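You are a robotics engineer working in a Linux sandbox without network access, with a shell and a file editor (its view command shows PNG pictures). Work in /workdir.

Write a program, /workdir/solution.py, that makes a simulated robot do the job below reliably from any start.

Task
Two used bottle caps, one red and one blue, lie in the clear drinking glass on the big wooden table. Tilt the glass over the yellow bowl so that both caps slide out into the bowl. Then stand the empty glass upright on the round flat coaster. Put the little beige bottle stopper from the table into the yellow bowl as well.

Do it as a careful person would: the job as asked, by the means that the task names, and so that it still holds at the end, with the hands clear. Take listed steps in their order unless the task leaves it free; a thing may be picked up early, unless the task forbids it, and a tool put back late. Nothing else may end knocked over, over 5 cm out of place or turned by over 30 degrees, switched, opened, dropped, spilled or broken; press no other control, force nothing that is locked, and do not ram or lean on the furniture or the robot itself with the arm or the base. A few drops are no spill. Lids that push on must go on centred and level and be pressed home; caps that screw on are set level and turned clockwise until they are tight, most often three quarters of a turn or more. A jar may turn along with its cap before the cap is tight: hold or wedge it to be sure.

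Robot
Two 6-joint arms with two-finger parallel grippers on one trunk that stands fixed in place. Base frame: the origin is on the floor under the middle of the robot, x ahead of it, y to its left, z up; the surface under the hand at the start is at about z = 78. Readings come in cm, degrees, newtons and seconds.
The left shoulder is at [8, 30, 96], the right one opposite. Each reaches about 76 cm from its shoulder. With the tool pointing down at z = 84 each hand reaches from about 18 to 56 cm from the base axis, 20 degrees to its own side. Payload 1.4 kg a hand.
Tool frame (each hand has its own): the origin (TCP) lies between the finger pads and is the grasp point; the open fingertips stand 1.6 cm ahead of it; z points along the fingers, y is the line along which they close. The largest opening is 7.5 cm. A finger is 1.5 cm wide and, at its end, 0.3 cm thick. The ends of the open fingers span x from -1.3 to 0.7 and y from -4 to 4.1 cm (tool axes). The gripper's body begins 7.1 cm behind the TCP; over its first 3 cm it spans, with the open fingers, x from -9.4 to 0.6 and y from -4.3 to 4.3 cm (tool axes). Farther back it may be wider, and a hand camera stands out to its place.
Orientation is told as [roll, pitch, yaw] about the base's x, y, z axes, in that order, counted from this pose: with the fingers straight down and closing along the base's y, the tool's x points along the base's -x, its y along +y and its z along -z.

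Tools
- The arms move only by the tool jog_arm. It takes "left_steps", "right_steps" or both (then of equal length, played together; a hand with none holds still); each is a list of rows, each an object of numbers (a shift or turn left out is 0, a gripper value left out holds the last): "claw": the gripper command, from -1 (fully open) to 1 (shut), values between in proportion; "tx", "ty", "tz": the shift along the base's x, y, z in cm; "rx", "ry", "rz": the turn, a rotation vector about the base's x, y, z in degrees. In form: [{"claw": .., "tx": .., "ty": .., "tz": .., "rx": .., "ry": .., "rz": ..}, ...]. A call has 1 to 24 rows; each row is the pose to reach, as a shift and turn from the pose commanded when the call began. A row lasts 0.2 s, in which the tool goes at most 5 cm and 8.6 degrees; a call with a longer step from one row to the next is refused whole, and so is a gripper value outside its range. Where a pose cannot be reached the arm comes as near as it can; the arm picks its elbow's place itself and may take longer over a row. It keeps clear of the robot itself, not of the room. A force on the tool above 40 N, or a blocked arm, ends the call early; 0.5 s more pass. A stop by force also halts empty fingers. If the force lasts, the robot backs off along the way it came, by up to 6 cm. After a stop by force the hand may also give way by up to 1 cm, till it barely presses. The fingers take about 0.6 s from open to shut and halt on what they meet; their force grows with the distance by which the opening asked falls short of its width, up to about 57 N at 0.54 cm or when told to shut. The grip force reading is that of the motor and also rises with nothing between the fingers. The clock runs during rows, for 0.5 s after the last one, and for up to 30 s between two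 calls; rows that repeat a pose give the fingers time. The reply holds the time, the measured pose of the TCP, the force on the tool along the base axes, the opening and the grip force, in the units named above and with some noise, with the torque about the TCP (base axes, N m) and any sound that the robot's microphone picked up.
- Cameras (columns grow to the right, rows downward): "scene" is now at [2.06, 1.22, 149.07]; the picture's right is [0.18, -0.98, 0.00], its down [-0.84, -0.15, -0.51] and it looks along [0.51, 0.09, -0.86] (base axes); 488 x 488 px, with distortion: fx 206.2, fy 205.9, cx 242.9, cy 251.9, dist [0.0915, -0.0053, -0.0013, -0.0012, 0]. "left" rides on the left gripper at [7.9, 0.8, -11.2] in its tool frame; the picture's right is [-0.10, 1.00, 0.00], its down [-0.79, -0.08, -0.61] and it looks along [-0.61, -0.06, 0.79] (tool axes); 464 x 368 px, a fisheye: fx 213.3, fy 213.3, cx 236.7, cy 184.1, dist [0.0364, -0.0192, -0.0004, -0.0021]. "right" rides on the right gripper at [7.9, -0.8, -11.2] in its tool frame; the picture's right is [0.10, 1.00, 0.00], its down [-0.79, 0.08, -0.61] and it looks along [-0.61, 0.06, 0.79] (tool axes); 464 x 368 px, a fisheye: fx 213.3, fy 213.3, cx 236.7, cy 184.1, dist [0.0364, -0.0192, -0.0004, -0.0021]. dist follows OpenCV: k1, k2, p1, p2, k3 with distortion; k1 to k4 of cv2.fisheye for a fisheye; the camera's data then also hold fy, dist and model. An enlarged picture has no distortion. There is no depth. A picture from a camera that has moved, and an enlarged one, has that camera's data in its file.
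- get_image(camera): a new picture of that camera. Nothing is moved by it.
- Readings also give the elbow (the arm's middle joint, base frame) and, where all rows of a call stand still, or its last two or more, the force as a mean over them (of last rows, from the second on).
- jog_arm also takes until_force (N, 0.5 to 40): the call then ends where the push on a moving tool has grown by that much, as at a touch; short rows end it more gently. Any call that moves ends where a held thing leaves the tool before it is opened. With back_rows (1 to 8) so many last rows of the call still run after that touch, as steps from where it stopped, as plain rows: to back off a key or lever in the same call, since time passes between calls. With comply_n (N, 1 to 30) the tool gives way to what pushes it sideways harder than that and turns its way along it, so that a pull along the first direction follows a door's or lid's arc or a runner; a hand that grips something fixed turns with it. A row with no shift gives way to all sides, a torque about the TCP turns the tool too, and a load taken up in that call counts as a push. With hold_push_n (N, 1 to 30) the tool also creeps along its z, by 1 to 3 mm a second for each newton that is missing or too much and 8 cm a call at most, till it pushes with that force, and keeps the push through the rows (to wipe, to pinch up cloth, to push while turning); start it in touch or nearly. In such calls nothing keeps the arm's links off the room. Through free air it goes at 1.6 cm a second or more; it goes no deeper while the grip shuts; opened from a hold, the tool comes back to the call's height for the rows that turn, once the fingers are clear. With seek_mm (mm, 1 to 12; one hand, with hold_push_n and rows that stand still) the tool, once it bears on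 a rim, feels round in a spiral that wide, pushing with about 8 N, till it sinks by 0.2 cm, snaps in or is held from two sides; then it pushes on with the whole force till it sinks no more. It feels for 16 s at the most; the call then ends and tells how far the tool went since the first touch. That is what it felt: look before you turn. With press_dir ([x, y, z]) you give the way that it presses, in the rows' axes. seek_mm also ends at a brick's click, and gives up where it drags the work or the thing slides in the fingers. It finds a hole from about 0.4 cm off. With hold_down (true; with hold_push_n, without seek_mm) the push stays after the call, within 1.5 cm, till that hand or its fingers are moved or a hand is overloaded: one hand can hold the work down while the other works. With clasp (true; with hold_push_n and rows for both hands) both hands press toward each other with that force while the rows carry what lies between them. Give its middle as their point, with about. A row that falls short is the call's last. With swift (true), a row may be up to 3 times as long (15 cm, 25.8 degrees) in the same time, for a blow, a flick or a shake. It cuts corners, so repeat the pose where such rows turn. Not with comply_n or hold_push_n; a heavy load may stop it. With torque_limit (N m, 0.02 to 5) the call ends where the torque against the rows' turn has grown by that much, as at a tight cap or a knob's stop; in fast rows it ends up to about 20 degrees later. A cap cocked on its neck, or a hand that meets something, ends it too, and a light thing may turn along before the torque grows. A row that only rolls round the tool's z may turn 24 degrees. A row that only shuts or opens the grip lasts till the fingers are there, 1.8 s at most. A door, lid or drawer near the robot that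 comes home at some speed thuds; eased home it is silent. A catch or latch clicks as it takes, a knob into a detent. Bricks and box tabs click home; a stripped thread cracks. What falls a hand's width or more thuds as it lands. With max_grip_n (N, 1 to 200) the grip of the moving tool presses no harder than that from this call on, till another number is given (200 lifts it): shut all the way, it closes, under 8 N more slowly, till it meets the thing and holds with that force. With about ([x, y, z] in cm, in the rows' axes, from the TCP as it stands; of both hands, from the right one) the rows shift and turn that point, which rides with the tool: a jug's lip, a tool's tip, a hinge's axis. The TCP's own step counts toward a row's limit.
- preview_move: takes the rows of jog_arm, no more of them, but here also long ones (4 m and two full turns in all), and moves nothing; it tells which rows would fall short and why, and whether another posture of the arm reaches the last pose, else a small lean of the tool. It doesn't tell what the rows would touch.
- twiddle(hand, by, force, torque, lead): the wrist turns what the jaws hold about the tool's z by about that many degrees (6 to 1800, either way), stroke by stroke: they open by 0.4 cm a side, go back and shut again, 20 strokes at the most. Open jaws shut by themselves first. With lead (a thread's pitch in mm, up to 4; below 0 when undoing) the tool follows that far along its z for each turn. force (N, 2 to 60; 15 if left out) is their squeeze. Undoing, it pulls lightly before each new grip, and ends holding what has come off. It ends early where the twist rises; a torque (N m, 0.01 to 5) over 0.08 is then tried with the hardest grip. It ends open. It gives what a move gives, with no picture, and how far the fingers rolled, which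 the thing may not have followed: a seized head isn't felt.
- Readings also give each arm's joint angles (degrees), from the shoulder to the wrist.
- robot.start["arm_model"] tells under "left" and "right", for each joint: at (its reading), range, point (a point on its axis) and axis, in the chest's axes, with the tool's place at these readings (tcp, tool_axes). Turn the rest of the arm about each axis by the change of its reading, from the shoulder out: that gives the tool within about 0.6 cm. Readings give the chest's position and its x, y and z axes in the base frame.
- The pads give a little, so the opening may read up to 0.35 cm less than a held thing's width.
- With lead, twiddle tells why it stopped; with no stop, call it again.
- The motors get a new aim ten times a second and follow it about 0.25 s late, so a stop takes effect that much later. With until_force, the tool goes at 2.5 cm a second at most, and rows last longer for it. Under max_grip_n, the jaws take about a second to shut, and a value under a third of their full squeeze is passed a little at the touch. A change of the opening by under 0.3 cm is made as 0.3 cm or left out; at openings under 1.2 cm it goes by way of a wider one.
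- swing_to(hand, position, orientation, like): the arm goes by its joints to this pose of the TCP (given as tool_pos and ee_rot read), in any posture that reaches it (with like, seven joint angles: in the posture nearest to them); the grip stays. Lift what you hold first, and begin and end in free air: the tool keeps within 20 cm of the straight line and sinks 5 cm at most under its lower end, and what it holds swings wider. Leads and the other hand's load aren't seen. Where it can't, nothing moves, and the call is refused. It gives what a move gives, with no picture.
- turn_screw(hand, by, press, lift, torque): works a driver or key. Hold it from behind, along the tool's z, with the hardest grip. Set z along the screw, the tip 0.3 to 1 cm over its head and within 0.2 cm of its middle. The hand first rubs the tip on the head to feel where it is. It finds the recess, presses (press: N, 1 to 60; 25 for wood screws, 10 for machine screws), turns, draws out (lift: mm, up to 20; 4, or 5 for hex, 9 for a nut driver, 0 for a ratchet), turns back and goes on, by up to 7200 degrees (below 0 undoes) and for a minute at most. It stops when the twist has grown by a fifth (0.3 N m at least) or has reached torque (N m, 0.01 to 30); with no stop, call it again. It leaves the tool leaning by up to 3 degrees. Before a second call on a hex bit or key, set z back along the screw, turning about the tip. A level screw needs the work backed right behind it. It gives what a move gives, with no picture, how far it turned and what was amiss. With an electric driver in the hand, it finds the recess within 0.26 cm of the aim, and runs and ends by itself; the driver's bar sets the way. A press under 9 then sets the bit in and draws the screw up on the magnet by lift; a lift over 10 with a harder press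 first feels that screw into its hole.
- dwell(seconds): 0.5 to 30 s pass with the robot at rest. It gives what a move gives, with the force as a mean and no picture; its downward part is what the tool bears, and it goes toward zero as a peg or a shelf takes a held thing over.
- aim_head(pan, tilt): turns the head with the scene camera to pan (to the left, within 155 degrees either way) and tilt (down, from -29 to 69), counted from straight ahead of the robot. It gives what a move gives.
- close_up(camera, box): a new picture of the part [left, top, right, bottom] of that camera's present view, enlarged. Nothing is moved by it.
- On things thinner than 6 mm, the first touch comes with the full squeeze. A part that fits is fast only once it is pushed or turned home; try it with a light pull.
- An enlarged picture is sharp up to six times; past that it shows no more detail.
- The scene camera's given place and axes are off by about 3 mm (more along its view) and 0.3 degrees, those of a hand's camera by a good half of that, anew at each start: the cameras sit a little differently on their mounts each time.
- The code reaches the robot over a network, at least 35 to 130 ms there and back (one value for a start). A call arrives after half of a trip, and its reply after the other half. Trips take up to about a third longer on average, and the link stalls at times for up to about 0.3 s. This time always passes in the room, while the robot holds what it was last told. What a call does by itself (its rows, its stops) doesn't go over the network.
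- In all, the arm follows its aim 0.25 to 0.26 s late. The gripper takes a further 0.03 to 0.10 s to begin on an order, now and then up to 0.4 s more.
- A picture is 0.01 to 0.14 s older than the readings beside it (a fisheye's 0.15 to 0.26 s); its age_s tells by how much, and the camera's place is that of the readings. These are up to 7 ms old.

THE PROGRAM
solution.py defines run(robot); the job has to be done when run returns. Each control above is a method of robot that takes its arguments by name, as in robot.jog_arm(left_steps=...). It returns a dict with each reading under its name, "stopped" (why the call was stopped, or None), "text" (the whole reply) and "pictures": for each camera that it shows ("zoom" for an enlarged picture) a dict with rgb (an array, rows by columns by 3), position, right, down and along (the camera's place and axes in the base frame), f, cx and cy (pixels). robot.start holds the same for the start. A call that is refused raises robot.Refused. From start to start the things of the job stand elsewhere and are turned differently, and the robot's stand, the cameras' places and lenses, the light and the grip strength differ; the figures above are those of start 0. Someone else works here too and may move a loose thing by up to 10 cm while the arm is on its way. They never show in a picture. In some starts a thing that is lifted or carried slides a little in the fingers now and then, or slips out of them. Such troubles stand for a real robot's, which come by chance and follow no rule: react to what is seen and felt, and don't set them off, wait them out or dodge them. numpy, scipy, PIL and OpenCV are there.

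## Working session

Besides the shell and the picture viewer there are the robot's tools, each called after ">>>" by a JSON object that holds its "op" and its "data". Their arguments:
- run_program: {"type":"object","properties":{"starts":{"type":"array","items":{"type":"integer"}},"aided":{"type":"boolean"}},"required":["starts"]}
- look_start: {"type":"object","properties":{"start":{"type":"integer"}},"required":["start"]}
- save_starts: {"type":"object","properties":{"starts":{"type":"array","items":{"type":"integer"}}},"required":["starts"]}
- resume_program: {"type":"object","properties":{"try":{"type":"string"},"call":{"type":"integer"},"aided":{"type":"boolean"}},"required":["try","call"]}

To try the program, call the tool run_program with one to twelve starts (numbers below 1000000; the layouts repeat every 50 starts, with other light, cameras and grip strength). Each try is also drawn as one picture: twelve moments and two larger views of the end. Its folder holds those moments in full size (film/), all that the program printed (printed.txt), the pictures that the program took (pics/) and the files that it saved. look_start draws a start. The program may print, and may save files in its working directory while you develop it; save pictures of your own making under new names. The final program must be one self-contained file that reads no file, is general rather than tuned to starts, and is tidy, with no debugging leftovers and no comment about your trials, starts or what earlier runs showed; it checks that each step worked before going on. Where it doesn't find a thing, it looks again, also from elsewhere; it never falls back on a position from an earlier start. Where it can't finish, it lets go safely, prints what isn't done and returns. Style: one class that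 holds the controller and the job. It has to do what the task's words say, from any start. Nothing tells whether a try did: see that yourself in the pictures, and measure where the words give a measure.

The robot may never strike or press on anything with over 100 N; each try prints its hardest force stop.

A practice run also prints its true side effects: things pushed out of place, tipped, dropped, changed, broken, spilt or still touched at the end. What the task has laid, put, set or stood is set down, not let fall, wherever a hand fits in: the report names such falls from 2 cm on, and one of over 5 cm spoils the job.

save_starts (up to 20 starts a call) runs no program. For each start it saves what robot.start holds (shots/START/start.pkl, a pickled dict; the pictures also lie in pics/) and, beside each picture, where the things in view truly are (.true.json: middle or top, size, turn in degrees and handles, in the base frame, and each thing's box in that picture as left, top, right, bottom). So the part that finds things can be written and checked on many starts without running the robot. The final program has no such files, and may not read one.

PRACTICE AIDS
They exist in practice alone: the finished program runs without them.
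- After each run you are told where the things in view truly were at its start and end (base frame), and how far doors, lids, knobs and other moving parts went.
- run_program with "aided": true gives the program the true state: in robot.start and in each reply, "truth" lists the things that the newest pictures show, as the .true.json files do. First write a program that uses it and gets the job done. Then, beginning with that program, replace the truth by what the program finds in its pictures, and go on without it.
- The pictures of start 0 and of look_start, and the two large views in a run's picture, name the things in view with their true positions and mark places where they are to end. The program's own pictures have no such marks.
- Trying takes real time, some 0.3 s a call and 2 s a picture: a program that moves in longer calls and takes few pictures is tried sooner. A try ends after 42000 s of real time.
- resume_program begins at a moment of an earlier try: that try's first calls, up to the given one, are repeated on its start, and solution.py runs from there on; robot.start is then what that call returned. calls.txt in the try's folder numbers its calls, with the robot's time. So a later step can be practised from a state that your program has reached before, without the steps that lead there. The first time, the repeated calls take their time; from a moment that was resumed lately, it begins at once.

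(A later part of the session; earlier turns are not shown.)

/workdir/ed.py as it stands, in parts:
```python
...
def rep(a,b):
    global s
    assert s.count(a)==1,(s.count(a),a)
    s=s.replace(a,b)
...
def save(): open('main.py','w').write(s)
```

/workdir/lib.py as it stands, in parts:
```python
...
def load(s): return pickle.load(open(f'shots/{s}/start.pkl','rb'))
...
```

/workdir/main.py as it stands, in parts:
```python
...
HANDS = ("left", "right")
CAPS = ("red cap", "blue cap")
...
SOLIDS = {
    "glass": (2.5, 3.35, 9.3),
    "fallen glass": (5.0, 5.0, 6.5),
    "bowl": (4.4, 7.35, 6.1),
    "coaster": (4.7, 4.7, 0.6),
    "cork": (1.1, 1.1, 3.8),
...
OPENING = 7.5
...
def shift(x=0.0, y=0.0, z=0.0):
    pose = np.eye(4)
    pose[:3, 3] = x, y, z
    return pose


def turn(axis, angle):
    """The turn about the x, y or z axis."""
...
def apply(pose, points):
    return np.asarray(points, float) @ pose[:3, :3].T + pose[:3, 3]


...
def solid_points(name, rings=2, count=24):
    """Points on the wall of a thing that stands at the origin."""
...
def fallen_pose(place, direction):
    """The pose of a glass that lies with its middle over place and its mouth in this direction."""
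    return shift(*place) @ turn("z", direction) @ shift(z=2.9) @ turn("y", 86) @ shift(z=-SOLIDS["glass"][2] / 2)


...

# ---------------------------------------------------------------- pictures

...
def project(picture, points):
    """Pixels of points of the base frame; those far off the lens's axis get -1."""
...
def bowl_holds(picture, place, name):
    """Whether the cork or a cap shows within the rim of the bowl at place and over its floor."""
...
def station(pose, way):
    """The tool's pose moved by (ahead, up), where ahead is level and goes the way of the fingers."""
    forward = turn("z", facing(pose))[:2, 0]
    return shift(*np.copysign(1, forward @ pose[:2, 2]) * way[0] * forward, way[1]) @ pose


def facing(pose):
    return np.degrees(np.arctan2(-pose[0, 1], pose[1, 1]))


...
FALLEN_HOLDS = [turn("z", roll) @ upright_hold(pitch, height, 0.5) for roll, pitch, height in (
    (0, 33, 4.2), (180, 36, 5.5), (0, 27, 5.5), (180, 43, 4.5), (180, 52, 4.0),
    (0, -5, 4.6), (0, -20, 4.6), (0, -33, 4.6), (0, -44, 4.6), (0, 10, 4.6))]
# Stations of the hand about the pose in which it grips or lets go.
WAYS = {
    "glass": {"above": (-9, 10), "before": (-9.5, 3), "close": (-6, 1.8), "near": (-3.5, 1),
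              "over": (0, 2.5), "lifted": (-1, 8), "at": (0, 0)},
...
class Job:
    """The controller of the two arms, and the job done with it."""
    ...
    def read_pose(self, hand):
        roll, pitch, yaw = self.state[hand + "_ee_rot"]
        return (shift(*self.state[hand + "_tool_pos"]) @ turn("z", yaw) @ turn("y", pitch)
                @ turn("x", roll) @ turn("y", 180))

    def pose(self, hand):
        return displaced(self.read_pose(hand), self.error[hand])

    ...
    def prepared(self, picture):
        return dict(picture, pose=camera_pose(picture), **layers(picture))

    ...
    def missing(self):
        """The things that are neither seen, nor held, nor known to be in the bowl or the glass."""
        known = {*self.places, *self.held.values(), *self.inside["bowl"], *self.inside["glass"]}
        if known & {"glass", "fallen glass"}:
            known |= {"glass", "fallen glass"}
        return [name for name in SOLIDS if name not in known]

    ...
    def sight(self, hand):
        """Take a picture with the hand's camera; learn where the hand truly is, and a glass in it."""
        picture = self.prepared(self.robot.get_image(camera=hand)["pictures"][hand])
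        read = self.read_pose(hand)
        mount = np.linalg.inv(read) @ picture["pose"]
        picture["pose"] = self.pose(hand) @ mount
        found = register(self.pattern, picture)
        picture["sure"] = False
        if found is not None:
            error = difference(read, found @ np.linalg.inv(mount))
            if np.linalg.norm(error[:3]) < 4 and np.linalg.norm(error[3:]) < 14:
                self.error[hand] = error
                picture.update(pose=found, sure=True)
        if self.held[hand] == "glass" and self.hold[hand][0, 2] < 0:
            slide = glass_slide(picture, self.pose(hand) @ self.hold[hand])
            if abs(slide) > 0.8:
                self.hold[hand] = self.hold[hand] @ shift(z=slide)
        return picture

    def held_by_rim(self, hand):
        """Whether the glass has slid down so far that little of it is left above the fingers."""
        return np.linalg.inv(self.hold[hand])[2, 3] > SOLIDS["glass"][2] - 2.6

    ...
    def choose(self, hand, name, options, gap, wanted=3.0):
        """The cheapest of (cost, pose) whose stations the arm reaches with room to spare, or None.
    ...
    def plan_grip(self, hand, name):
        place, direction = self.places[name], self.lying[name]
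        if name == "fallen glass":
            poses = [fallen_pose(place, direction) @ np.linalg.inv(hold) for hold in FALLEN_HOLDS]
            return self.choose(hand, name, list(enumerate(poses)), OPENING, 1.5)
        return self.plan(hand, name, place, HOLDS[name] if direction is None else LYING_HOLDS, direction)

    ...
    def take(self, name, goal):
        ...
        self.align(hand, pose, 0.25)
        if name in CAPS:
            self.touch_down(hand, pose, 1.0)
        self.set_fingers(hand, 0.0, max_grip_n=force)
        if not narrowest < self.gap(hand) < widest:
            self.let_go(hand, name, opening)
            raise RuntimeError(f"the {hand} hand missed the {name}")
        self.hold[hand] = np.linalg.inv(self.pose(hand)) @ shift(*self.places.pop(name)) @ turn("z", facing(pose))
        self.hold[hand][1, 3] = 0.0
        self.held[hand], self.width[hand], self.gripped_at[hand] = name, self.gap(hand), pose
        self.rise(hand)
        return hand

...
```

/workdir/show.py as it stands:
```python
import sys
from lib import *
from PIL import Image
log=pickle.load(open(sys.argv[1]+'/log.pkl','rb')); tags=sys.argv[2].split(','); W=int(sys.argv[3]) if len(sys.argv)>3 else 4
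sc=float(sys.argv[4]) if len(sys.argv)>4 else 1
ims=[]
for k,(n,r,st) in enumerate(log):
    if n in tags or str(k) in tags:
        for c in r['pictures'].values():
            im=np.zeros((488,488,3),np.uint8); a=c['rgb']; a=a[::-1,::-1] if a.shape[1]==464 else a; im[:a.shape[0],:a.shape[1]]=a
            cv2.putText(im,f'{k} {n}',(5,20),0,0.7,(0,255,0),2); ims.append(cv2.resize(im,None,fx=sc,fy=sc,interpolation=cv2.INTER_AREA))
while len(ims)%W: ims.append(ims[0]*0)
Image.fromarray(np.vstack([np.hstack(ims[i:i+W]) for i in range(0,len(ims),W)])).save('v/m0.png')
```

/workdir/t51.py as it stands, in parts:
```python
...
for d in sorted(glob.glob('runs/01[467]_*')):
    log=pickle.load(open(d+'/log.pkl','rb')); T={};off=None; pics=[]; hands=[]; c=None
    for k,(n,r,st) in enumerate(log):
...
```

View /workdir/v/m0.png

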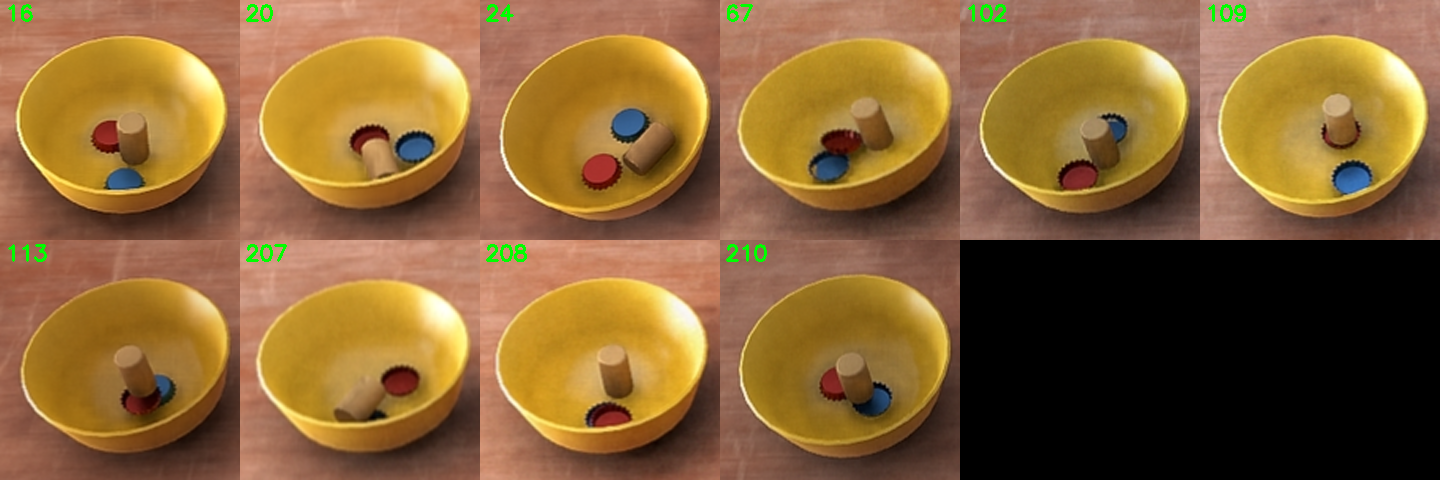

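```bash
cd /workdir; cat > t54.py <<'E'
import sys,pickle,types,glob
from main import *
from PIL import Image
ims=[]
for d in sys.argv[1:]:
    log=pickle.load(open('runs/'+d+'/log.pkl','rb')); J=Job(types.SimpleNamespace(start=log[0][1]))
    for k,(n,r,st) in enumerate(log[:-1]):
        if n in HANDS and k>30 and 'bowl' in r['job']['places']:
            J.state=st; J.error=log[k+1][1]['job']['error']; p=J.prepared(r['pictures'][n])
            p['pose']=J.pose(n)@np.linalg.inv(J.read_pose(n))@p['pose']; b=r['job']['places']['bowl']
            px=project(p,b+solid_points('bowl'))
            res=[bowl_holds(p,b,c) for c in CAPS]
            if any(res):
                c=project(p,b+[0,0,2]); w=int(np.clip(np.ptp(px[(px!=-1).any(1)],axis=0).max(),40,220))
                im=cv2.resize(cv2.getRectSubPix(p['rgb'],(w,w),tuple(map(float,c))),(200,200),interpolation=cv2.INTER_CUBIC)
                cv2.putText(im,f"{d[-3:]} {k} {int(res[0])}{int(res[1])}",(5,20),0,0.6,(0,255,0),2); ims.append(im)
while len(ims)%7: ims.append(ims[0]*0)
Image.fromarray(np.vstack([np.hstack(ims[i:i+7]) for i in range(0,len(ims),7)])).save('v/m0.png')
E
python t54.py 021_start207 021_start208; sed -n '/^6[3-9] /,/^9[0-9] /p' runs/021_start210/trace.txt | cut -c1-260 | head -50
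```

```text
63    glass_slide pic P[50.43, 0.02, 86.58] -> 0.00 
63    sight left -> pic True [-0.28, 0.19, -1.04, 1.45, 1.2, -1.24] gap 5.93
64    plan_pour left 116 -> (20,60) 
65    truth ribbed glass [44.8, 12.0, 92.5] 59
66    glass_slide pic P[42.44, 8.23, 90.02] -> 0.00 
66    sight left -> pic True [-0.61, -0.18, -0.38, 0.16, 1.45, -1.08] gap 5.93
66    look left bowl -> ([48.84, 19.47, 78.0],None) 
67    truth ribbed glass [44.9, 12.5, 89.6] 72
68    glass_slide pic P[42.38, 8.4, 88.16] -> 0.00 
68    sight left -> pic True [-0.55, -0.24, -0.24, -0.15, 1.34, -0.92] gap 5.93
68    look left bowl -> ([48.84, 19.47, 78.0],None) 
69    truth ribbed glass [45.2, 12.6, 89.0] 71
69    align left P[44.36, 11.97, 89.04] 0.50 -> None [0.13, 0.04, 0.11, 0.05, -0.39, -0.04]
70 !! jog_arm None ['heard: thud']
70    truth ribbed glass [46.5, 14.1, 90.8] 103
71 !! jog_arm stopped in row 6 (left hand): the held thing left the tool; the commanded pose is now the measured one []
71    truth ribbed glass [52.8, -2.6, 80.9] 86
71 >> free_hands
73 >> survey
78    survey -> None {fallen glass:[52.3, -3.05, 78.0],bowl:[49.01, 19.65, 78.0],coaster:[59.57, -14.77, 78.0],cork:[54.62, 9.27, 78.0]}{'bowl': {'red cap', 'blue cap'}, 'glass': set()}{'fallen glass': np.float64(-76.0)}
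78    glass_on_coaster -> False 
78 >> take fallen glass fallen glass
78 >> approach right fallen glass fallen glass fn (above,before,close) 7.50
78 >> approach left fallen glass fallen glass fn (above,before,close) 7.50
78 >> free_hands
78 >> survey
81    survey -> None {fallen glass:[52.45, -3.0, 78.0],bowl:[49.01, 19.65, 78.0],coaster:[59.56, -14.78, 78.0],cork:[54.62, 9.28, 78.0]}{'bowl': {'red cap', 'blue cap'}, 'glass': set()}{'fallen glass': np.float64(-78.0)}
81    glass_on_coaster -> False 
81 >> take fallen glass fallen glass
81 >> approach right fallen glass fallen glass fn (above,before,close) 7.50
84    sight right -> pic True [-0.13, -0.6, -0.3, -2.68, 1.54, -2.35] gap 7.49
84    look right fallen glass -> ([52.6, -2.95, 78.0],-76.00) 
86    sight right -> pic True [-0.14, -0.57, -0.26, -2.68, 1.67, -2.4] gap 7.49
86    look right fallen glass -> ([52.45, -3.0, 78.0],-78.00) 
88    sight right -> pic True [-0.14, -0.58, -0.37, -2.77, 1.68, -2.36] gap 7.49
88    look right fallen glass -> ([52.45, -3.0, 78.0],-78.00) 
92    sight right -> pic True [-0.16, -0.53, -0.25, -2.72, 1.62, -2.37] gap 7.49
```

View /workdir/v/m0.png

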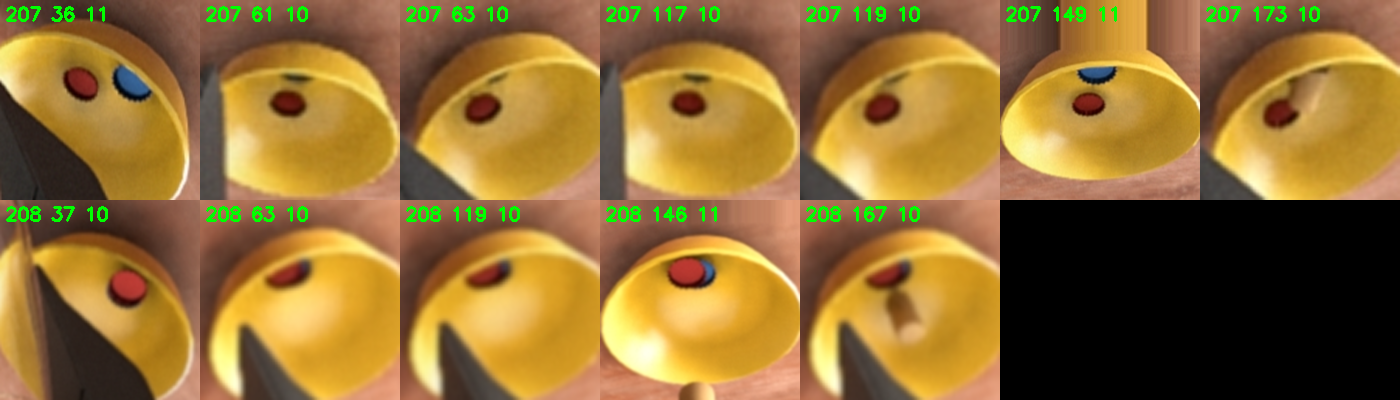

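```bash
cd /workdir; cat > t55.py <<'E'
import sys,pickle,types
import main
from main import *
log=pickle.load(open('runs/021_start210/log.pkl','rb')); J=Job(types.SimpleNamespace(start=log[0][1]))
J.error={h:np.zeros(6) for h in HANDS}
def reach(place,d,rolls):
    J.places={'fallen glass':place}
    for h in HANDS:
        opts=[(k+abs(r)/10,fallen_pose(place,d)@turn('z',r)@np.linalg.inv(hold)) for k,hold in enumerate(FALLEN_HOLDS) for r in rolls]
        if J.choose(h,'fallen glass',opts,OPENING,1.5) is not None: return True
    return False
for rolls in ((0,),(0,-12,12),(0,-12,12,-22,22)):
    print(rolls)
    for x in (35,42,49,56,63,70):
        print(x,*[f"{np.mean([reach(np.array([x,y,78.]),d,rolls) for d in range(0,360,15)]):.2f}" for y in (0,8,16,24,32)])
E
time python t55.py
```

```text
(0,)
35 1.00 1.00 1.00 1.00 1.00
42 1.00 1.00 1.00 1.00 1.00
49 1.00 1.00 1.00 1.00 1.00
56 0.92 1.00 0.88 0.83 0.92
63 0.67 0.50 0.58 0.67 0.75
70 0.00 0.00 0.29 0.38 0.42
(0, -12, 12)
35 1.00 1.00 1.00 1.00 1.00
42 1.00 1.00 1.00 1.00 1.00
49 1.00 1.00 1.00 1.00 1.00
56 1.00 1.00 1.00 1.00 1.00
63 0.92 0.67 0.75 0.83 0.83
70 0.00 0.17 0.54 0.58 0.58
(0, -12, 12, -22, 22)
35 1.00 1.00 1.00 1.00 1.00
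42 1.00 1.00 1.00 1.00 1.00
49 1.00 1.00 1.00 1.00 1.00
56 1.00 1.00 1.00 1.00 1.00
63 1.00 0.96 1.00 1.00 1.00
70 0.00 0.50 0.71 0.71 0.75
real	0m8.232s
user	0m8.325s
sys	0m0.073s
```

```bash
cd /workdir; cat ed.py; cat scen_tip.py; cat > e1.py <<'E'
exec(open('ed.py').read())
rep('''    """The tool's pose moved by (ahead, up), where ahead is level and goes the way of the fingers."""
    forward = turn("z", facing(pose))[:2, 0]
    return shift(*np.copysign(1, forward @ pose[:2, 2]) * way[0] * forward, way[1]) @ pose
''','''    """The tool's pose moved by (ahead, up) in the plane between the fingers; ahead is level and goes their way."""
    level = turn("z", facing(pose))[:3, 0]
    ahead, up = np.copysign(1, level @ pose[:3, 2]) * level, np.cross(level, pose[:3, 1])
    return shift(*way[0] * ahead + way[1] * up) @ pose
''')
rep('''    (0, -5, 4.6), (0, -20, 4.6), (0, -33, 4.6), (0, -44, 4.6), (0, 10, 4.6))]
''','''    (0, -5, 4.6), (0, -20, 4.6), (0, -33, 4.6), (0, -44, 4.6), (0, 10, 4.6))]
# How far the hand may lean round a fallen glass's axis.
FALLEN_LEANS = (0, 12, -12, 22, -22)
''')
rep('''            poses = [fallen_pose(place, direction) @ np.linalg.inv(hold) for hold in FALLEN_HOLDS]
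            return self.choose(hand, name, list(enumerate(poses)), OPENING, 1.5)
''','''            options = [(rank + abs(lean) / 4, fallen_pose(place, direction) @ turn("z", lean) @ np.linalg.inv(hold))
                       for rank, hold in enumerate(FALLEN_HOLDS) for lean in FALLEN_LEANS]
            return self.choose(hand, name, options, OPENING, 1.5)
''')
rep('''        self.hold[hand][1, 3] = 0.0
''','''        self.hold[hand][1, 3] -= apply(self.hold[hand], [0, 0, SOLIDS[name][2] / 2])[1]
''')
rep('''        """Take a picture with the hand's camera; learn where the hand truly is, and a glass in it."""
''','''        """Take a picture with the hand's camera; learn where the hand truly is, and a glass in it.

        Caps that the head's camera has missed in the bowl are noted as well.
        """
''')
rep('''                self.hold[hand] = self.hold[hand] @ shift(z=slide)
        return picture
''','''                self.hold[hand] = self.hold[hand] @ shift(z=slide)
        if picture["sure"] and self.held[hand] != "glass" and "bowl" in self.places:
            self.inside["bowl"].update(cap for cap in CAPS
                                       if cap in self.missing() and bowl_holds(picture, self.places["bowl"], cap))
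        return picture
''')
save()
E
python e1.py; diff main_v6.py main.py
```

```text
s=open('main.py').read()
def rep(a,b):
    global s
    assert s.count(a)==1,(s.count(a),a)
    s=s.replace(a,b)
def between(a,b,new):
    global s
    assert s.count(a)==1,(s.count(a),a)
    i=s.index(a); j=s.index(b,i)
    s=s[:i]+new+s[j:]
def save(): open('main.py','w').write(s)

_ap=Job.approach; _n=[0]
def _a(self,hand,name,*a):
    pose=_ap(self,hand,name,*a)
    if name=='glass' and not _n[0] and pose is not None:
        _n[0]=1
        self.line(hand,station(pose,(-7,5))); self.set_fingers(hand,0.0)
        self.line(hand,station(pose,(0.5,4.5)),1.0); self.line(hand,station(pose,(-4,8)))
        raise RuntimeError('test: glass pushed over')
    return pose
Job.approach=_a
528,530c528,531
<     """The tool's pose moved by (ahead, up), where ahead is level and goes the way of the fingers."""
<     forward = turn("z", facing(pose))[:2, 0]
<     return shift(*np.copysign(1, forward @ pose[:2, 2]) * way[0] * forward, way[1]) @ pose
---
>     """The tool's pose moved by (ahead, up) in the plane between the fingers; ahead is level and goes their way."""
>     level = turn("z", facing(pose))[:3, 0]
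>     ahead, up = np.copysign(1, level @ pose[:3, 2]) * level, np.cross(level, pose[:3, 1])
>     return shift(*way[0] * ahead + way[1] * up) @ pose
549a551,552
> # How far the hand may lean round a fallen glass's axis.
> FALLEN_LEANS = (0, 12, -12, 22, -22)
877c880,883
<         """Take a picture with the hand's camera; learn where the hand truly is, and a glass in it."""
---
>         """Take a picture with the hand's camera; learn where the hand truly is, and a glass in it.
> 
>         Caps that the head's camera has missed in the bowl are noted as well.
>         """
892a899,901
>         if picture["sure"] and self.held[hand] != "glass" and "bowl" in self.places:
>             self.inside["bowl"].update(cap for cap in CAPS
>                                        if cap in self.missing() and bowl_holds(picture, self.places["bowl"], cap))
994,995c1003,1005
<             poses = [fallen_pose(place, direction) @ np.linalg.inv(hold) for hold in FALLEN_HOLDS]
<             return self.choose(hand, name, list(enumerate(poses)), OPENING, 1.5)
---
>             options = [(rank + abs(lean) / 4, fallen_pose(place, direction) @ turn("z", lean) @ np.linalg.inv(hold))
>                        for rank, hold in enumerate(FALLEN_HOLDS) for lean in FALLEN_LEANS]
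>             return self.choose(hand, name, options, OPENING, 1.5)
1090c1100
<         self.hold[hand][1, 3] = 0.0
---
>         self.hold[hand][1, 3] -= apply(self.hold[hand], [0, 0, SOLIDS[name][2] / 2])[1]
```

```bash
cd /workdir; cp main.py main_v7.py; (cat scen_tip.py; echo "FALLEN_LEANS=(22,-22)") > scen_tip2.py; cat main.py scen_tip2.py devwrap.py > solution.py; python -c "import solution"
```

```text
(no output)
```

>>> {"op": "run_program", "data": {"starts": [205,206,211,216,224], "aided": true}}

```text
start 205: the program ran to its end; ended at 1861 s after 844 calls; force stops 0; side effects: glass tipped; picture: runs/022_start205/film.png
truly, at the start (base frame, cm): ribbed glass middle [51.0, 0.0, 82.7], turned 90.0 degrees; enamel bowl middle [66.5, 22.0, 81.1], turned -76.0 degrees; cork coaster middle [43.5, -31.2, 78.3], turned 115.0 degrees; cork middle [40.6, 16.1, 79.9], turned 83.0 degrees
truly, at the end (base frame, cm): ribbed glass middle [62.4, -6.2, 81.1], turned 63.0 degrees; enamel bowl middle [66.5, 22.0, 81.1], turned -76.0 degrees; used crown cap middle [66.1, -10.0, 78.3], turned -101.0 degrees; cork coaster middle [43.5, -31.2, 78.3], turned 115.0 degrees; cork middle [40.6, 16.1, 79.9], turned 83.0 degrees
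Mishap: test: glass pushed over
Mishap: not found: glass
Not done: the glass does not stand on the coaster; the cork is not in the bowl; the red cap is not seen in the bowl; the blue cap is not seen in the bowl.

start 206: the program ran to its end; ended at 2243 s after 635 calls; force stops 0; side effects: glass tipped; picture: runs/022_start206/film.png
truly, at the start (base frame, cm): ribbed glass middle [51.0, 5.0, 82.7], turned 90.0 degrees; enamel bowl middle [59.1, 19.5, 81.1], turned -110.0 degrees; cork coaster middle [50.0, -7.4, 78.3], turned 18.0 degrees; cork middle [42.4, 8.6, 79.9], turned -79.0 degrees; bread cloth middle [81.1, -46.9, 86.2], its own corners [[107.3, -56.4, 78.1], [88.9, -22.1, 78.1], [56.1, -36.7, 78.1], [73.3, -71.3, 78.1]], 56% lying open
truly, at the end (base frame, cm): ribbed glass middle [40.6, -1.0, 80.9], turned -41.0 degrees; enamel bowl middle [59.1, 19.5, 81.1], turned -110.0 degrees; used crown cap middle [38.0, -3.6, 78.9], turned 156.0 degrees; cork coaster middle [50.0, -7.4, 78.3], turned 18.0 degrees; cork middle [42.4, 8.6, 79.9], turned -79.0 degrees
Mishap: test: glass pushed over
Mishap: not found: glass
Mishap: not found: glass
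Mishap: not found: glass
Mishap: not found: glass
Mishap: not found: glass
Mishap: not found: glass
Mishap: the fallen glass doesn't stay where it was seen
Mishap: the fallen glass doesn't stay where it was seen
Mishap: the fallen glass doesn't stay where it was seen
Mishap: the fallen glass doesn't stay where it was seen
Mishap: the fallen glass doesn't stay where it was seen
Mishap: the fallen glass doesn't stay where it was seen
Mishap: the fallen glass doesn't stay where it was seen
Mishap: the fallen glass doesn't stay where it was seen
Not done: the glass lies on its side; the red cap lies on the table; the blue cap lies on the table; the glass does not stand on the coaster; the cork is not in the bowl.

start 211: the program ran to its end; ended at 1418 s after 359 calls; force stops 0; side effects: glass tipped; picture: runs/022_start211/film.png
truly, at the start (base frame, cm): ribbed glass middle [51.0, 0.0, 82.7], turned 90.0 degrees; enamel bowl middle [61.9, 33.2, 81.1], turned -6.0 degrees; cork coaster middle [43.9, -30.1, 78.3], turned 35.0 degrees; cork middle [43.8, -4.5, 79.9], turned -179.0 degrees
truly, at the end (base frame, cm): ribbed glass middle [55.0, -7.0, 80.9], turned 40.0 degrees; enamel bowl middle [61.9, 33.2, 81.1], turned -6.0 degrees; cork coaster middle [43.9, -30.1, 78.3], turned 35.0 degrees; cork middle [43.8, -4.5, 79.9], turned -179.0 degrees
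Mishap: test: glass pushed over
Mishap: not found: glass
Mishap: not found: glass
Mishap: not found: glass
Mishap: not found: glass
Mishap: not found: glass
Mishap: not found: glass
Mishap: not found: glass
Mishap: not found: glass
Mishap: not found: glass
Mishap: not found: glass
Mishap: not found: glass
Mishap: not found: glass
Mishap: not found: glass
Mishap: not found: glass
Mishap: not found: glass
Not done: the caps are not poured out; the glass does not stand on the coaster; the cork is not in the bowl.

start 216: the program ran to its end; ended at 228 s after 144 calls; force stops 0; side effects: none; picture: runs/022_start216/film.png
truly, at the start (base frame, cm): ribbed glass middle [46.0, -5.0, 82.7], turned 90.0 degrees; enamel bowl middle [61.1, 8.0, 81.1], turned -145.0 degrees; cork coaster middle [58.2, -19.4, 78.3], turned -158.0 degrees; cork middle [43.3, 2.0, 79.9], turned -119.0 degrees
truly, at the end (base frame, cm): ribbed glass middle [50.9, -5.3, 82.7], turned -174.0 degrees; enamel bowl middle [61.1, 8.0, 81.1], turned -145.0 degrees; used crown cap middle [52.6, -5.0, 82.9], turned -85.0 degrees; cork coaster middle [58.2, -19.4, 78.3], turned -158.0 degrees; cork middle [43.3, 2.0, 79.9], turned -119.0 degrees
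Mishap: test: glass pushed over
Mishap: the blue cap is out of reach
Mishap: the blue cap is out of reach
Mishap: the blue cap is out of reach
Mishap: the blue cap is out of reach
Mishap: the blue cap is out of reach
Mishap: the blue cap is out of reach
Mishap: the blue cap is out of reach
Mishap: the blue cap is out of reach
Mishap: the blue cap is out of reach
Mishap: the blue cap is out of reach
Mishap: the blue cap is out of reach
Mishap: the blue cap is out of reach
Mishap: the blue cap is out of reach
Mishap: the blue cap is out of reach
Not done: the blue cap lies on the table; the caps are not poured out; the glass does not stand on the coaster; the cork is not in the bowl.

start 224: the program ran to its end; ended at 1641 s after 654 calls; force stops 0; side effects: glass tipped; picture: runs/022_start224/film.png
truly, at the start (base frame, cm): ribbed glass middle [46.0, 0.0, 82.7], turned 90.0 degrees; enamel bowl middle [42.5, 24.3, 81.1], turned -101.0 degrees; cork coaster middle [37.9, -18.5, 78.3], turned 2.0 degrees; cork middle [41.5, 13.2, 79.9], turned 5.0 degrees; bread cloth middle [76.1, -51.9, 86.2], its own corners [[102.3, -61.4, 78.1], [83.9, -27.1, 78.1], [51.1, -41.7, 78.1], [68.3, -76.3, 78.1]], 56% lying open; bread basket middle [76.0, -52.0, 82.6], turned 90.0 degrees
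truly, at the end (base frame, cm): ribbed glass middle [69.5, 16.0, 80.9], turned -77.0 degrees; enamel bowl middle [42.5, 24.3, 81.1], turned -101.0 degrees; used crown cap middle [67.4, -8.1, 78.3], turned 56.0 degrees; cork coaster middle [37.9, -18.5, 78.3], turned 2.0 degrees; cork middle [41.5, 13.2, 79.9], turned 5.0 degrees
Mishap: test: glass pushed over
Mishap: the fallen glass slipped out of the right hand
Mishap: the fallen glass slipped out of the right hand
Mishap: not found: glass
Mishap: not found: glass
Mishap: not found: glass
Mishap: not found: glass
Mishap: the fallen glass slipped out of the right hand
Mishap: not found: glass
Not done: the glass lies on its side; the blue cap lies on the table; the glass does not stand on the coaster; the cork is not in the bowl; the red cap is not seen in the bowl.
```

```bash
cd /workdir; for s in 205 211 206; do echo == $s; cut -c1-330 runs/022_start$s/trace.txt | grep -v "sight\|glass_slide" | head -40; done
```

```text
== 205
0 >> free_hands
0 >> survey
1    truth ribbed glass [51.0, 0.0, 82.7] 0
1    truth enamel bowl [66.5, 22.0, 81.1] 0
1    truth cork coaster [43.5, -31.2, 78.3] 0
1    truth cork [40.6, 16.1, 79.9] 0
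7    survey -> None {glass:[50.69, 0.52, 78.0],bowl:[66.49, 22.6, 78.0],coaster:[43.1, -30.42, 78.0],cork:[40.51, 16.73, 78.0]}{'bowl': set(), 'glass': {'red cap', 'blue cap'}}{}
7    glass_on_coaster -> False 
7 >> take glass bowl
7 >> approach left glass glass fn (above,before,close) 7.50
11    look left glass -> ([50.68, 0.54, 78.0],None) 
14    look left glass -> ([50.68, 0.5, 78.0],None) 
17    look left glass -> ([50.67, 0.5, 78.0],None) 
20    truth ribbed glass [56.9, -3.6, 81.5] 76
21    truth ribbed glass [57.8, -3.9, 80.9] 87
21 >> free_hands
22 >> survey
27 >> search
45    survey -> None {fallen glass:[57.35, -3.15, 78.0],bowl:[66.49, 22.59, 78.0],coaster:[43.11, -30.43, 78.0],cork:[40.44, 16.72, 78.0],blue cap:[61.61, -5.38, 78.0]}{'bowl': set(), 'glass': set()}{'fallen glass': np.float64(-32.0)}
45    glass_on_coaster -> False 
45 >> take fallen glass fallen glass
45 >> approach right fallen glass fallen glass fn (above,before,close) 7.50
48    look right fallen glass -> ([56.95, -3.0, 78.0],-34.00) 
50    look right fallen glass -> ([56.85, -2.85, 78.0],-34.00) 
52    look right fallen glass -> ([56.9, -2.85, 78.0],-32.00) 
55    align right P[56.69, -2.94, 81.35] 0.25 -> None [-0.04, -0.15, 0.05, 0.05, -0.25, 0.15]
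57    truth ribbed glass [57.5, -4.0, 88.9] 87
57 >> set_aside right
57 >> put right None fn
57 >> approach right fallen glass None fn (above,over)
57 >> put right None fn
57 >> approach right fallen glass None fn (above,over)
57 >> put right None fn
57 >> approach right fallen glass None fn (above,over)
57 >> put right None fn
57 >> approach right fallen glass None fn (above,over)
57 >> put right None fn
57 >> approach right fallen glass None fn (above,over)
57 >> put right None fn
57 >> approach right fallen glass None fn (above,over)
== 211
0 >> free_hands
0 >> survey
1    truth ribbed glass [51.0, 0.0, 82.7] 0
1    truth enamel bowl [61.9, 33.2, 81.1] 0
1    truth cork coaster [43.9, -30.1, 78.3] 0
1    truth cork [43.8, -4.5, 79.9] 0
7    survey -> None {glass:[50.8, 0.18, 78.0],bowl:[61.45, 33.21, 78.0],coaster:[43.95, -29.84, 78.0],cork:[43.71, -4.26, 78.0]}{'bowl': set(), 'glass': {'blue cap', 'red cap'}}{}
7    glass_on_coaster -> False 
7 >> take glass bowl
7 >> approach left glass glass fn (above,before,close) 7.50
10    look left glass -> ([50.78, 0.2, 78.0],None) 
13    look left glass -> ([50.78, 0.2, 78.0],None) 
16    look left glass -> ([50.78, 0.19, 78.0],None) 
19    truth ribbed glass [54.8, -7.0, 80.9] 86
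20 >> free_hands
21 >> survey
26 >> search
44    survey -> None {bowl:[61.39, 33.13, 78.0],coaster:[43.94, -29.83, 78.0],cork:[43.72, -4.26, 78.0]}{'bowl': set(), 'glass': {'blue cap', 'red cap'}}{}
44    glass_on_coaster -> False 
44 >> take glass bowl
44 >> free_hands
44 >> survey
47 >> search
65    survey -> None {bowl:[61.44, 33.2, 78.0],coaster:[43.94, -29.83, 78.0],cork:[43.71, -4.26, 78.0]}{'bowl': set(), 'glass': {'blue cap', 'red cap'}}{}
65    glass_on_coaster -> False 
65 >> take glass bowl
65 >> free_hands
65 >> survey
68 >> search
86    survey -> None {bowl:[61.44, 33.2, 78.0],coaster:[43.95, -29.84, 78.0],cork:[43.71, -4.26, 78.0]}{'bowl': set(), 'glass': {'blue cap', 'red cap'}}{}
86    glass_on_coaster -> False 
86 >> take glass bowl
86 >> free_hands
86 >> survey
89 >> search
107    survey -> None {bowl:[61.44, 33.2, 78.0],coaster:[43.95, -29.84, 78.0],cork:[43.71, -4.26, 78.0]}{'bowl': set(), 'glass': {'blue cap', 'red cap'}}{}
107    glass_on_coaster -> False 
107 >> take glass bowl
107 >> free_hands
107 >> survey
== 206
0 >> free_hands
0 >> survey
1    truth ribbed glass [51.0, 5.0, 82.7] 0
1    truth enamel bowl [59.1, 19.5, 81.1] 0
1    truth cork coaster [50.0, -7.4, 78.3] 0
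1    truth cork [42.4, 8.6, 79.9] 0
7    survey -> None {glass:[51.33, 5.13, 78.0],bowl:[59.46, 19.63, 78.0],coaster:[50.38, -7.22, 78.0],cork:[42.78, 8.81, 78.0]}{'bowl': set(), 'glass': {'red cap', 'blue cap'}}{}
7    glass_on_coaster -> False 
7 >> take glass bowl
7 >> approach left glass glass fn (above,before,close) 7.50
10    look left glass -> ([51.31, 5.12, 78.0],None) 
13    look left glass -> ([51.31, 5.12, 78.0],None) 
16    look left glass -> ([51.31, 5.14, 78.0],None) 
19    truth ribbed glass [57.9, 1.1, 80.9] 87
20 >> free_hands
21 >> survey
26 >> search
44    survey -> None {bowl:[59.43, 19.61, 78.0],coaster:[50.37, -7.22, 78.0],cork:[42.76, 8.81, 78.0]}{'bowl': set(), 'glass': {'red cap', 'blue cap'}}{}
44    glass_on_coaster -> False 
44 >> take glass bowl
44 >> free_hands
44 >> survey
47 >> search
65    survey -> None {bowl:[59.41, 19.6, 78.0],coaster:[50.38, -7.22, 78.0],cork:[42.77, 8.82, 78.0]}{'bowl': set(), 'glass': {'red cap', 'blue cap'}}{}
65    glass_on_coaster -> False 
65 >> take glass bowl
65 >> free_hands
65 >> survey
68 >> search
86    survey -> None {bowl:[59.44, 19.61, 78.0],coaster:[50.38, -7.22, 78.0],cork:[42.78, 8.81, 78.0]}{'bowl': set(), 'glass': {'red cap', 'blue cap'}}{}
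86    glass_on_coaster -> False 
86 >> take glass bowl
86 >> free_hands
86 >> survey
89 >> search
107    survey -> None {bowl:[59.43, 19.61, 78.0],coaster:[50.38, -7.21, 78.0],cork:[42.77, 8.82, 78.0]}{'bowl': set(), 'glass': {'red cap', 'blue cap'}}{}
107    glass_on_coaster -> False 
107 >> take glass bowl
107 >> free_hands
107 >> survey
```

```bash
cd /workdir; for s in 216 224; do echo == $s; cut -c1-330 runs/022_start$s/trace.txt | grep -v "sight\|glass_slide" | head -70; done
```

```text
== 216
0 >> free_hands
0 >> survey
1    truth ribbed glass [46.0, -5.0, 82.7] 0
1    truth enamel bowl [61.1, 8.0, 81.1] 0
1    truth cork coaster [58.2, -19.4, 78.3] 0
1    truth cork [43.3, 2.0, 79.9] 0
7    survey -> None {glass:[45.58, -5.28, 78.0],bowl:[60.51, 7.56, 78.0],coaster:[57.84, -19.61, 78.0],cork:[42.97, 1.71, 78.0]}{'bowl': set(), 'glass': {'red cap', 'blue cap'}}{}
7    glass_on_coaster -> False 
7 >> take glass bowl
7 >> approach left glass glass fn (above,before,close) 7.50
11    look left glass -> ([45.58, -5.3, 78.0],None) 
14    look left glass -> ([45.58, -5.3, 78.0],None) 
17    look left glass -> ([45.58, -5.3, 78.0],None) 
20    truth ribbed glass [48.1, -12.2, 81.1] 83
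21    truth ribbed glass [48.1, -12.6, 80.9] 87
21 >> free_hands
22 >> survey
27 >> search
45    survey -> None {fallen glass:[47.8, -12.85, 78.0],bowl:[60.49, 7.56, 78.0],coaster:[57.81, -19.6, 78.0],cork:[42.97, 1.72, 78.0],blue cap:[48.86, -16.41, 78.0]}{'bowl': set(), 'glass': set()}{'fallen glass': np.float64(-76.0)}
45    glass_on_coaster -> False 
45 >> take fallen glass fallen glass
45 >> approach right fallen glass fallen glass fn (above,before,close) 7.50
48    look right fallen glass -> ([47.8, -12.9, 78.0],-76.00) 
50    look right fallen glass -> ([47.8, -12.95, 78.0],-74.00) 
52    look right fallen glass -> ([47.8, -12.8, 78.0],-78.00) 
56    align right P[47.6, -12.64, 81.28] 0.25 -> None [0.02, 0.06, -0.04, 0.04, -0.15, 0.1]
58    truth ribbed glass [48.1, -12.6, 88.7] 85
58 >> set_aside right
58 >> put right None fn
58 >> approach right glass None fn (above,over)
59    truth ribbed glass [44.6, -12.6, 92.7] 6
62    truth ribbed glass [50.2, -5.9, 84.8] 1
64    truth ribbed glass [50.7, -5.5, 85.3] 1
66    truth ribbed glass [50.2, -5.6, 84.8] 1
67    truth ribbed glass [50.5, -5.5, 85.1] 1
67    align right P[49.69, -6.26, 84.94] 0.30 -> None [0.08, 0.01, 0.07, 0.13, -0.07, -0.13]
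69    truth ribbed glass [50.5, -5.5, 84.6] 1
71    truth ribbed glass [50.6, -5.5, 84.0] 1
73    truth ribbed glass [50.5, -5.5, 83.3] 1
75    truth ribbed glass [50.5, -5.5, 82.8] 1
77    truth ribbed glass [50.9, -5.4, 82.7] 1
77    touch_down right P[49.64, -6.22, 82.44] 2.50 -> None [0.45, 0.12, 0.07, 0.36, -0.99, 0.03]
77 >> let_go right glass 7.50
80 >> free_hands
80 >> survey
84 >> search
102    survey -> None {glass:[50.43, -5.59, 78.0],bowl:[60.49, 7.56, 78.0],coaster:[57.84, -19.62, 78.0],cork:[42.98, 1.71, 78.0],blue cap:[55.63, -5.56, 78.0]}{'bowl': set(), 'glass': {'red cap'}}{}
102    glass_on_coaster -> False 
102 >> take blue cap glass
102 >> approach right blue cap blue cap fn (above,before,close) 5.00
102 >> approach left blue cap blue cap fn (above,before,close) 5.00
102 >> free_hands
102 >> survey
105    survey -> None {glass:[50.42, -5.59, 78.0],bowl:[60.51, 7.57, 78.0],coaster:[57.84, -19.61, 78.0],cork:[42.98, 1.71, 78.0],blue cap:[55.63, -5.56, 78.0]}{'bowl': set(), 'glass': {'red cap'}}{}
105    glass_on_coaster -> False 
105 >> take blue cap glass
105 >> approach right blue cap blue cap fn (above,before,close) 5.00
105 >> approach left blue cap blue cap fn (above,before,close) 5.00
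105 >> free_hands
105 >> survey
108    survey -> None {glass:[50.43, -5.59, 78.0],bowl:[60.5, 7.56, 78.0],coaster:[57.84, -19.61, 78.0],cork:[42.98, 1.71, 78.0],blue cap:[55.63, -5.56, 78.0]}{'bowl': set(), 'glass': {'red cap'}}{}
108    glass_on_coaster -> False 
108 >> take blue cap glass
108 >> approach right blue cap blue cap fn (above,before,close) 5.00
108 >> approach left blue cap blue cap fn (above,before,close) 5.00
108 >> free_hands
108 >> survey
111    survey -> None {glass:[50.43, -5.59, 78.0],bowl:[60.49, 7.56, 78.0],coaster:[57.84, -19.61, 78.0],cork:[42.98, 1.71, 78.0],blue cap:[55.63, -5.56, 78.0]}{'bowl': set(), 'glass': {'red cap'}}{}
111    glass_on_coaster -> False 
111 >> take blue cap glass
== 224
0 >> free_hands
0 >> survey
1    truth ribbed glass [46.0, 0.0, 82.7] 0
1    truth enamel bowl [42.5, 24.3, 81.1] 0
1    truth cork coaster [37.9, -18.5, 78.3] 0
1    truth cork [41.5, 13.2, 79.9] 0
7    survey -> None {glass:[46.32, -0.12, 78.0],bowl:[43.0, 24.34, 78.0],coaster:[38.18, -18.63, 78.0],cork:[41.92, 13.19, 78.0]}{'bowl': set(), 'glass': {'blue cap', 'red cap'}}{}
7    glass_on_coaster -> False 
7 >> take glass bowl
7 >> approach left glass glass fn (above,before,close) 7.50
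11    look left glass -> ([46.32, -0.16, 78.0],None) 
14    look left glass -> ([46.31, -0.13, 78.0],None) 
17    look left glass -> ([46.35, -0.13, 78.0],None) 
20    truth ribbed glass [52.6, -3.8, 81.0] 85
21 >> free_hands
22 >> survey
27 >> search
45    survey -> None {fallen glass:[53.05, -4.0, 78.0],bowl:[43.0, 24.35, 78.0],coaster:[38.17, -18.64, 78.0],cork:[41.95, 13.21, 78.0],blue cap:[55.8, -4.87, 78.0]}{'bowl': set(), 'glass': set()}{'fallen glass': np.float64(-32.0)}
45    glass_on_coaster -> False 
45 >> take fallen glass fallen glass
45 >> approach right fallen glass fallen glass fn (above,before,close) 7.50
48    look right fallen glass -> ([52.5, -3.65, 78.0],-34.00) 
50    look right fallen glass -> ([52.45, -3.65, 78.0],-34.00) 
52    look right fallen glass -> ([52.4, -3.65, 78.0],-32.00) 
56    align right P[52.19, -3.74, 81.35] 0.25 -> None [0.08, -0.01, -0.03, 0.02, -0.33, -0.08]
58    truth ribbed glass [52.4, -4.1, 88.6] 87
58 >> set_aside right
58 >> put right None fn
58 >> approach right fallen glass None fn (above,over)
58 >> put right None fn
58 >> approach right fallen glass None fn (above,over)
58 >> put right None fn
58 >> approach right fallen glass None fn (above,over)
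58 >> put right None fn
58 >> approach right fallen glass None fn (above,over)
58 >> put right None fn
58 >> approach right fallen glass None fn (above,over)
58 >> put right None fn
58 >> approach right fallen glass None fn (above,over)
58 >> put right None fn
58 >> approach right fallen glass None fn (above,over)
58 >> put right None fn
58 >> approach right fallen glass None fn (above,over)
58 >> put right None fn
58 >> approach right fallen glass None fn (above,over)
58 >> put right None fn
58 >> approach right fallen glass None fn (above,over)
58 >> put right None fn
58 >> approach right fallen glass None fn (above,over)
58 >> put right None fn
58 >> approach right fallen glass None fn (above,over)
58 >> put right None fn
58 >> approach right fallen glass None fn (above,over)
58 >> put right None fn
58 >> approach right fallen glass None fn (above,over)
58 >> put right None fn
58 >> approach right fallen glass None fn (above,over)
58 >> put right None fn
58 >> approach right fallen glass None fn (above,over)
58 >> put right None fn
58 >> approach right fallen glass None fn (above,over)
58 >> put right None fn
58 >> approach right fallen glass None fn (above,over)
58 >> put right None fn
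58 >> approach right fallen glass None fn (above,over)
58 >> put right None fn
58 >> approach right fallen glass None fn (above,over)
58 >> put right None fn
58 >> approach right fallen glass None fn (above,over)
58 >> put right None fn
```

```bash
cd /workdir; diff <(sed '/^import pickle as _pk/,$d' runs/020_start211/solution.py) <(sed '/^import pickle as _pk/,$d' runs/021_start210/solution.py) | head -120; for s in 211 206; do cut -c1-330 runs/020_start$s/trace.txt | grep -v "sight\|glass_slide" | sed -n 13,22p; done; python show.py runs/022_start211 23,24,25,26,45,46,47 4 0.8; cp v/m0.png v/m1.png;  python show.py runs/022_start206 23,24,25,26 4 0.8
```

```text
1322,1332d1321
< _ap=Job.approach; _n=[0]
< def _a(self,hand,name,*a):
<     pose=_ap(self,hand,name,*a)
<     if name=='glass' and not _n[0] and pose is not None:
<         _n[0]=1
<         self.line(hand,station(pose,(-7,5))); self.set_fingers(hand,0.0)
<         self.line(hand,station(pose,(0.5,4.5)),1.0); self.line(hand,station(pose,(-4,8)))
<         raise RuntimeError('test: glass pushed over')
<     return pose
< Job.approach=_a
< 
16    look left glass -> ([50.78, 0.19, 78.0],None) 
19    truth ribbed glass [52.9, -7.9, 80.9] 85
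20    truth ribbed glass [53.4, -7.9, 80.9] 87
20 >> free_hands
21 >> survey
26 >> search
44    survey -> None {fallen glass:[53.15, -7.6, 78.0],bowl:[61.39, 33.13, 78.0],coaster:[43.94, -29.84, 78.0],cork:[43.72, -4.26, 78.0],blue cap:[54.54, -12.04, 78.0]}{'bowl': set(), 'glass': set()}{'fallen glass': np.float64(-74.0)}
44    glass_on_coaster -> False 
44 >> take fallen glass fallen glass
44 >> approach right fallen glass fallen glass fn (above,before,close) 7.50
16    look left glass -> ([51.3, 5.14, 78.0],None) 
19    truth ribbed glass [57.8, 1.2, 80.9] 86
20 >> free_hands
21 >> survey
26 >> search
44    survey -> None {fallen glass:[57.95, 1.35, 78.0],bowl:[59.44, 19.61, 78.0],coaster:[50.4, -7.23, 78.0],cork:[42.77, 8.81, 78.0]}{'bowl': set(), 'glass': set()}{'fallen glass': np.float64(-40.0)}
44    glass_on_coaster -> False 
44 >> take fallen glass fallen glass
44 >> approach left fallen glass fallen glass fn (above,before,close) 7.50
47    look left fallen glass -> ([57.5, 1.75, 78.0],-34.00) 
```

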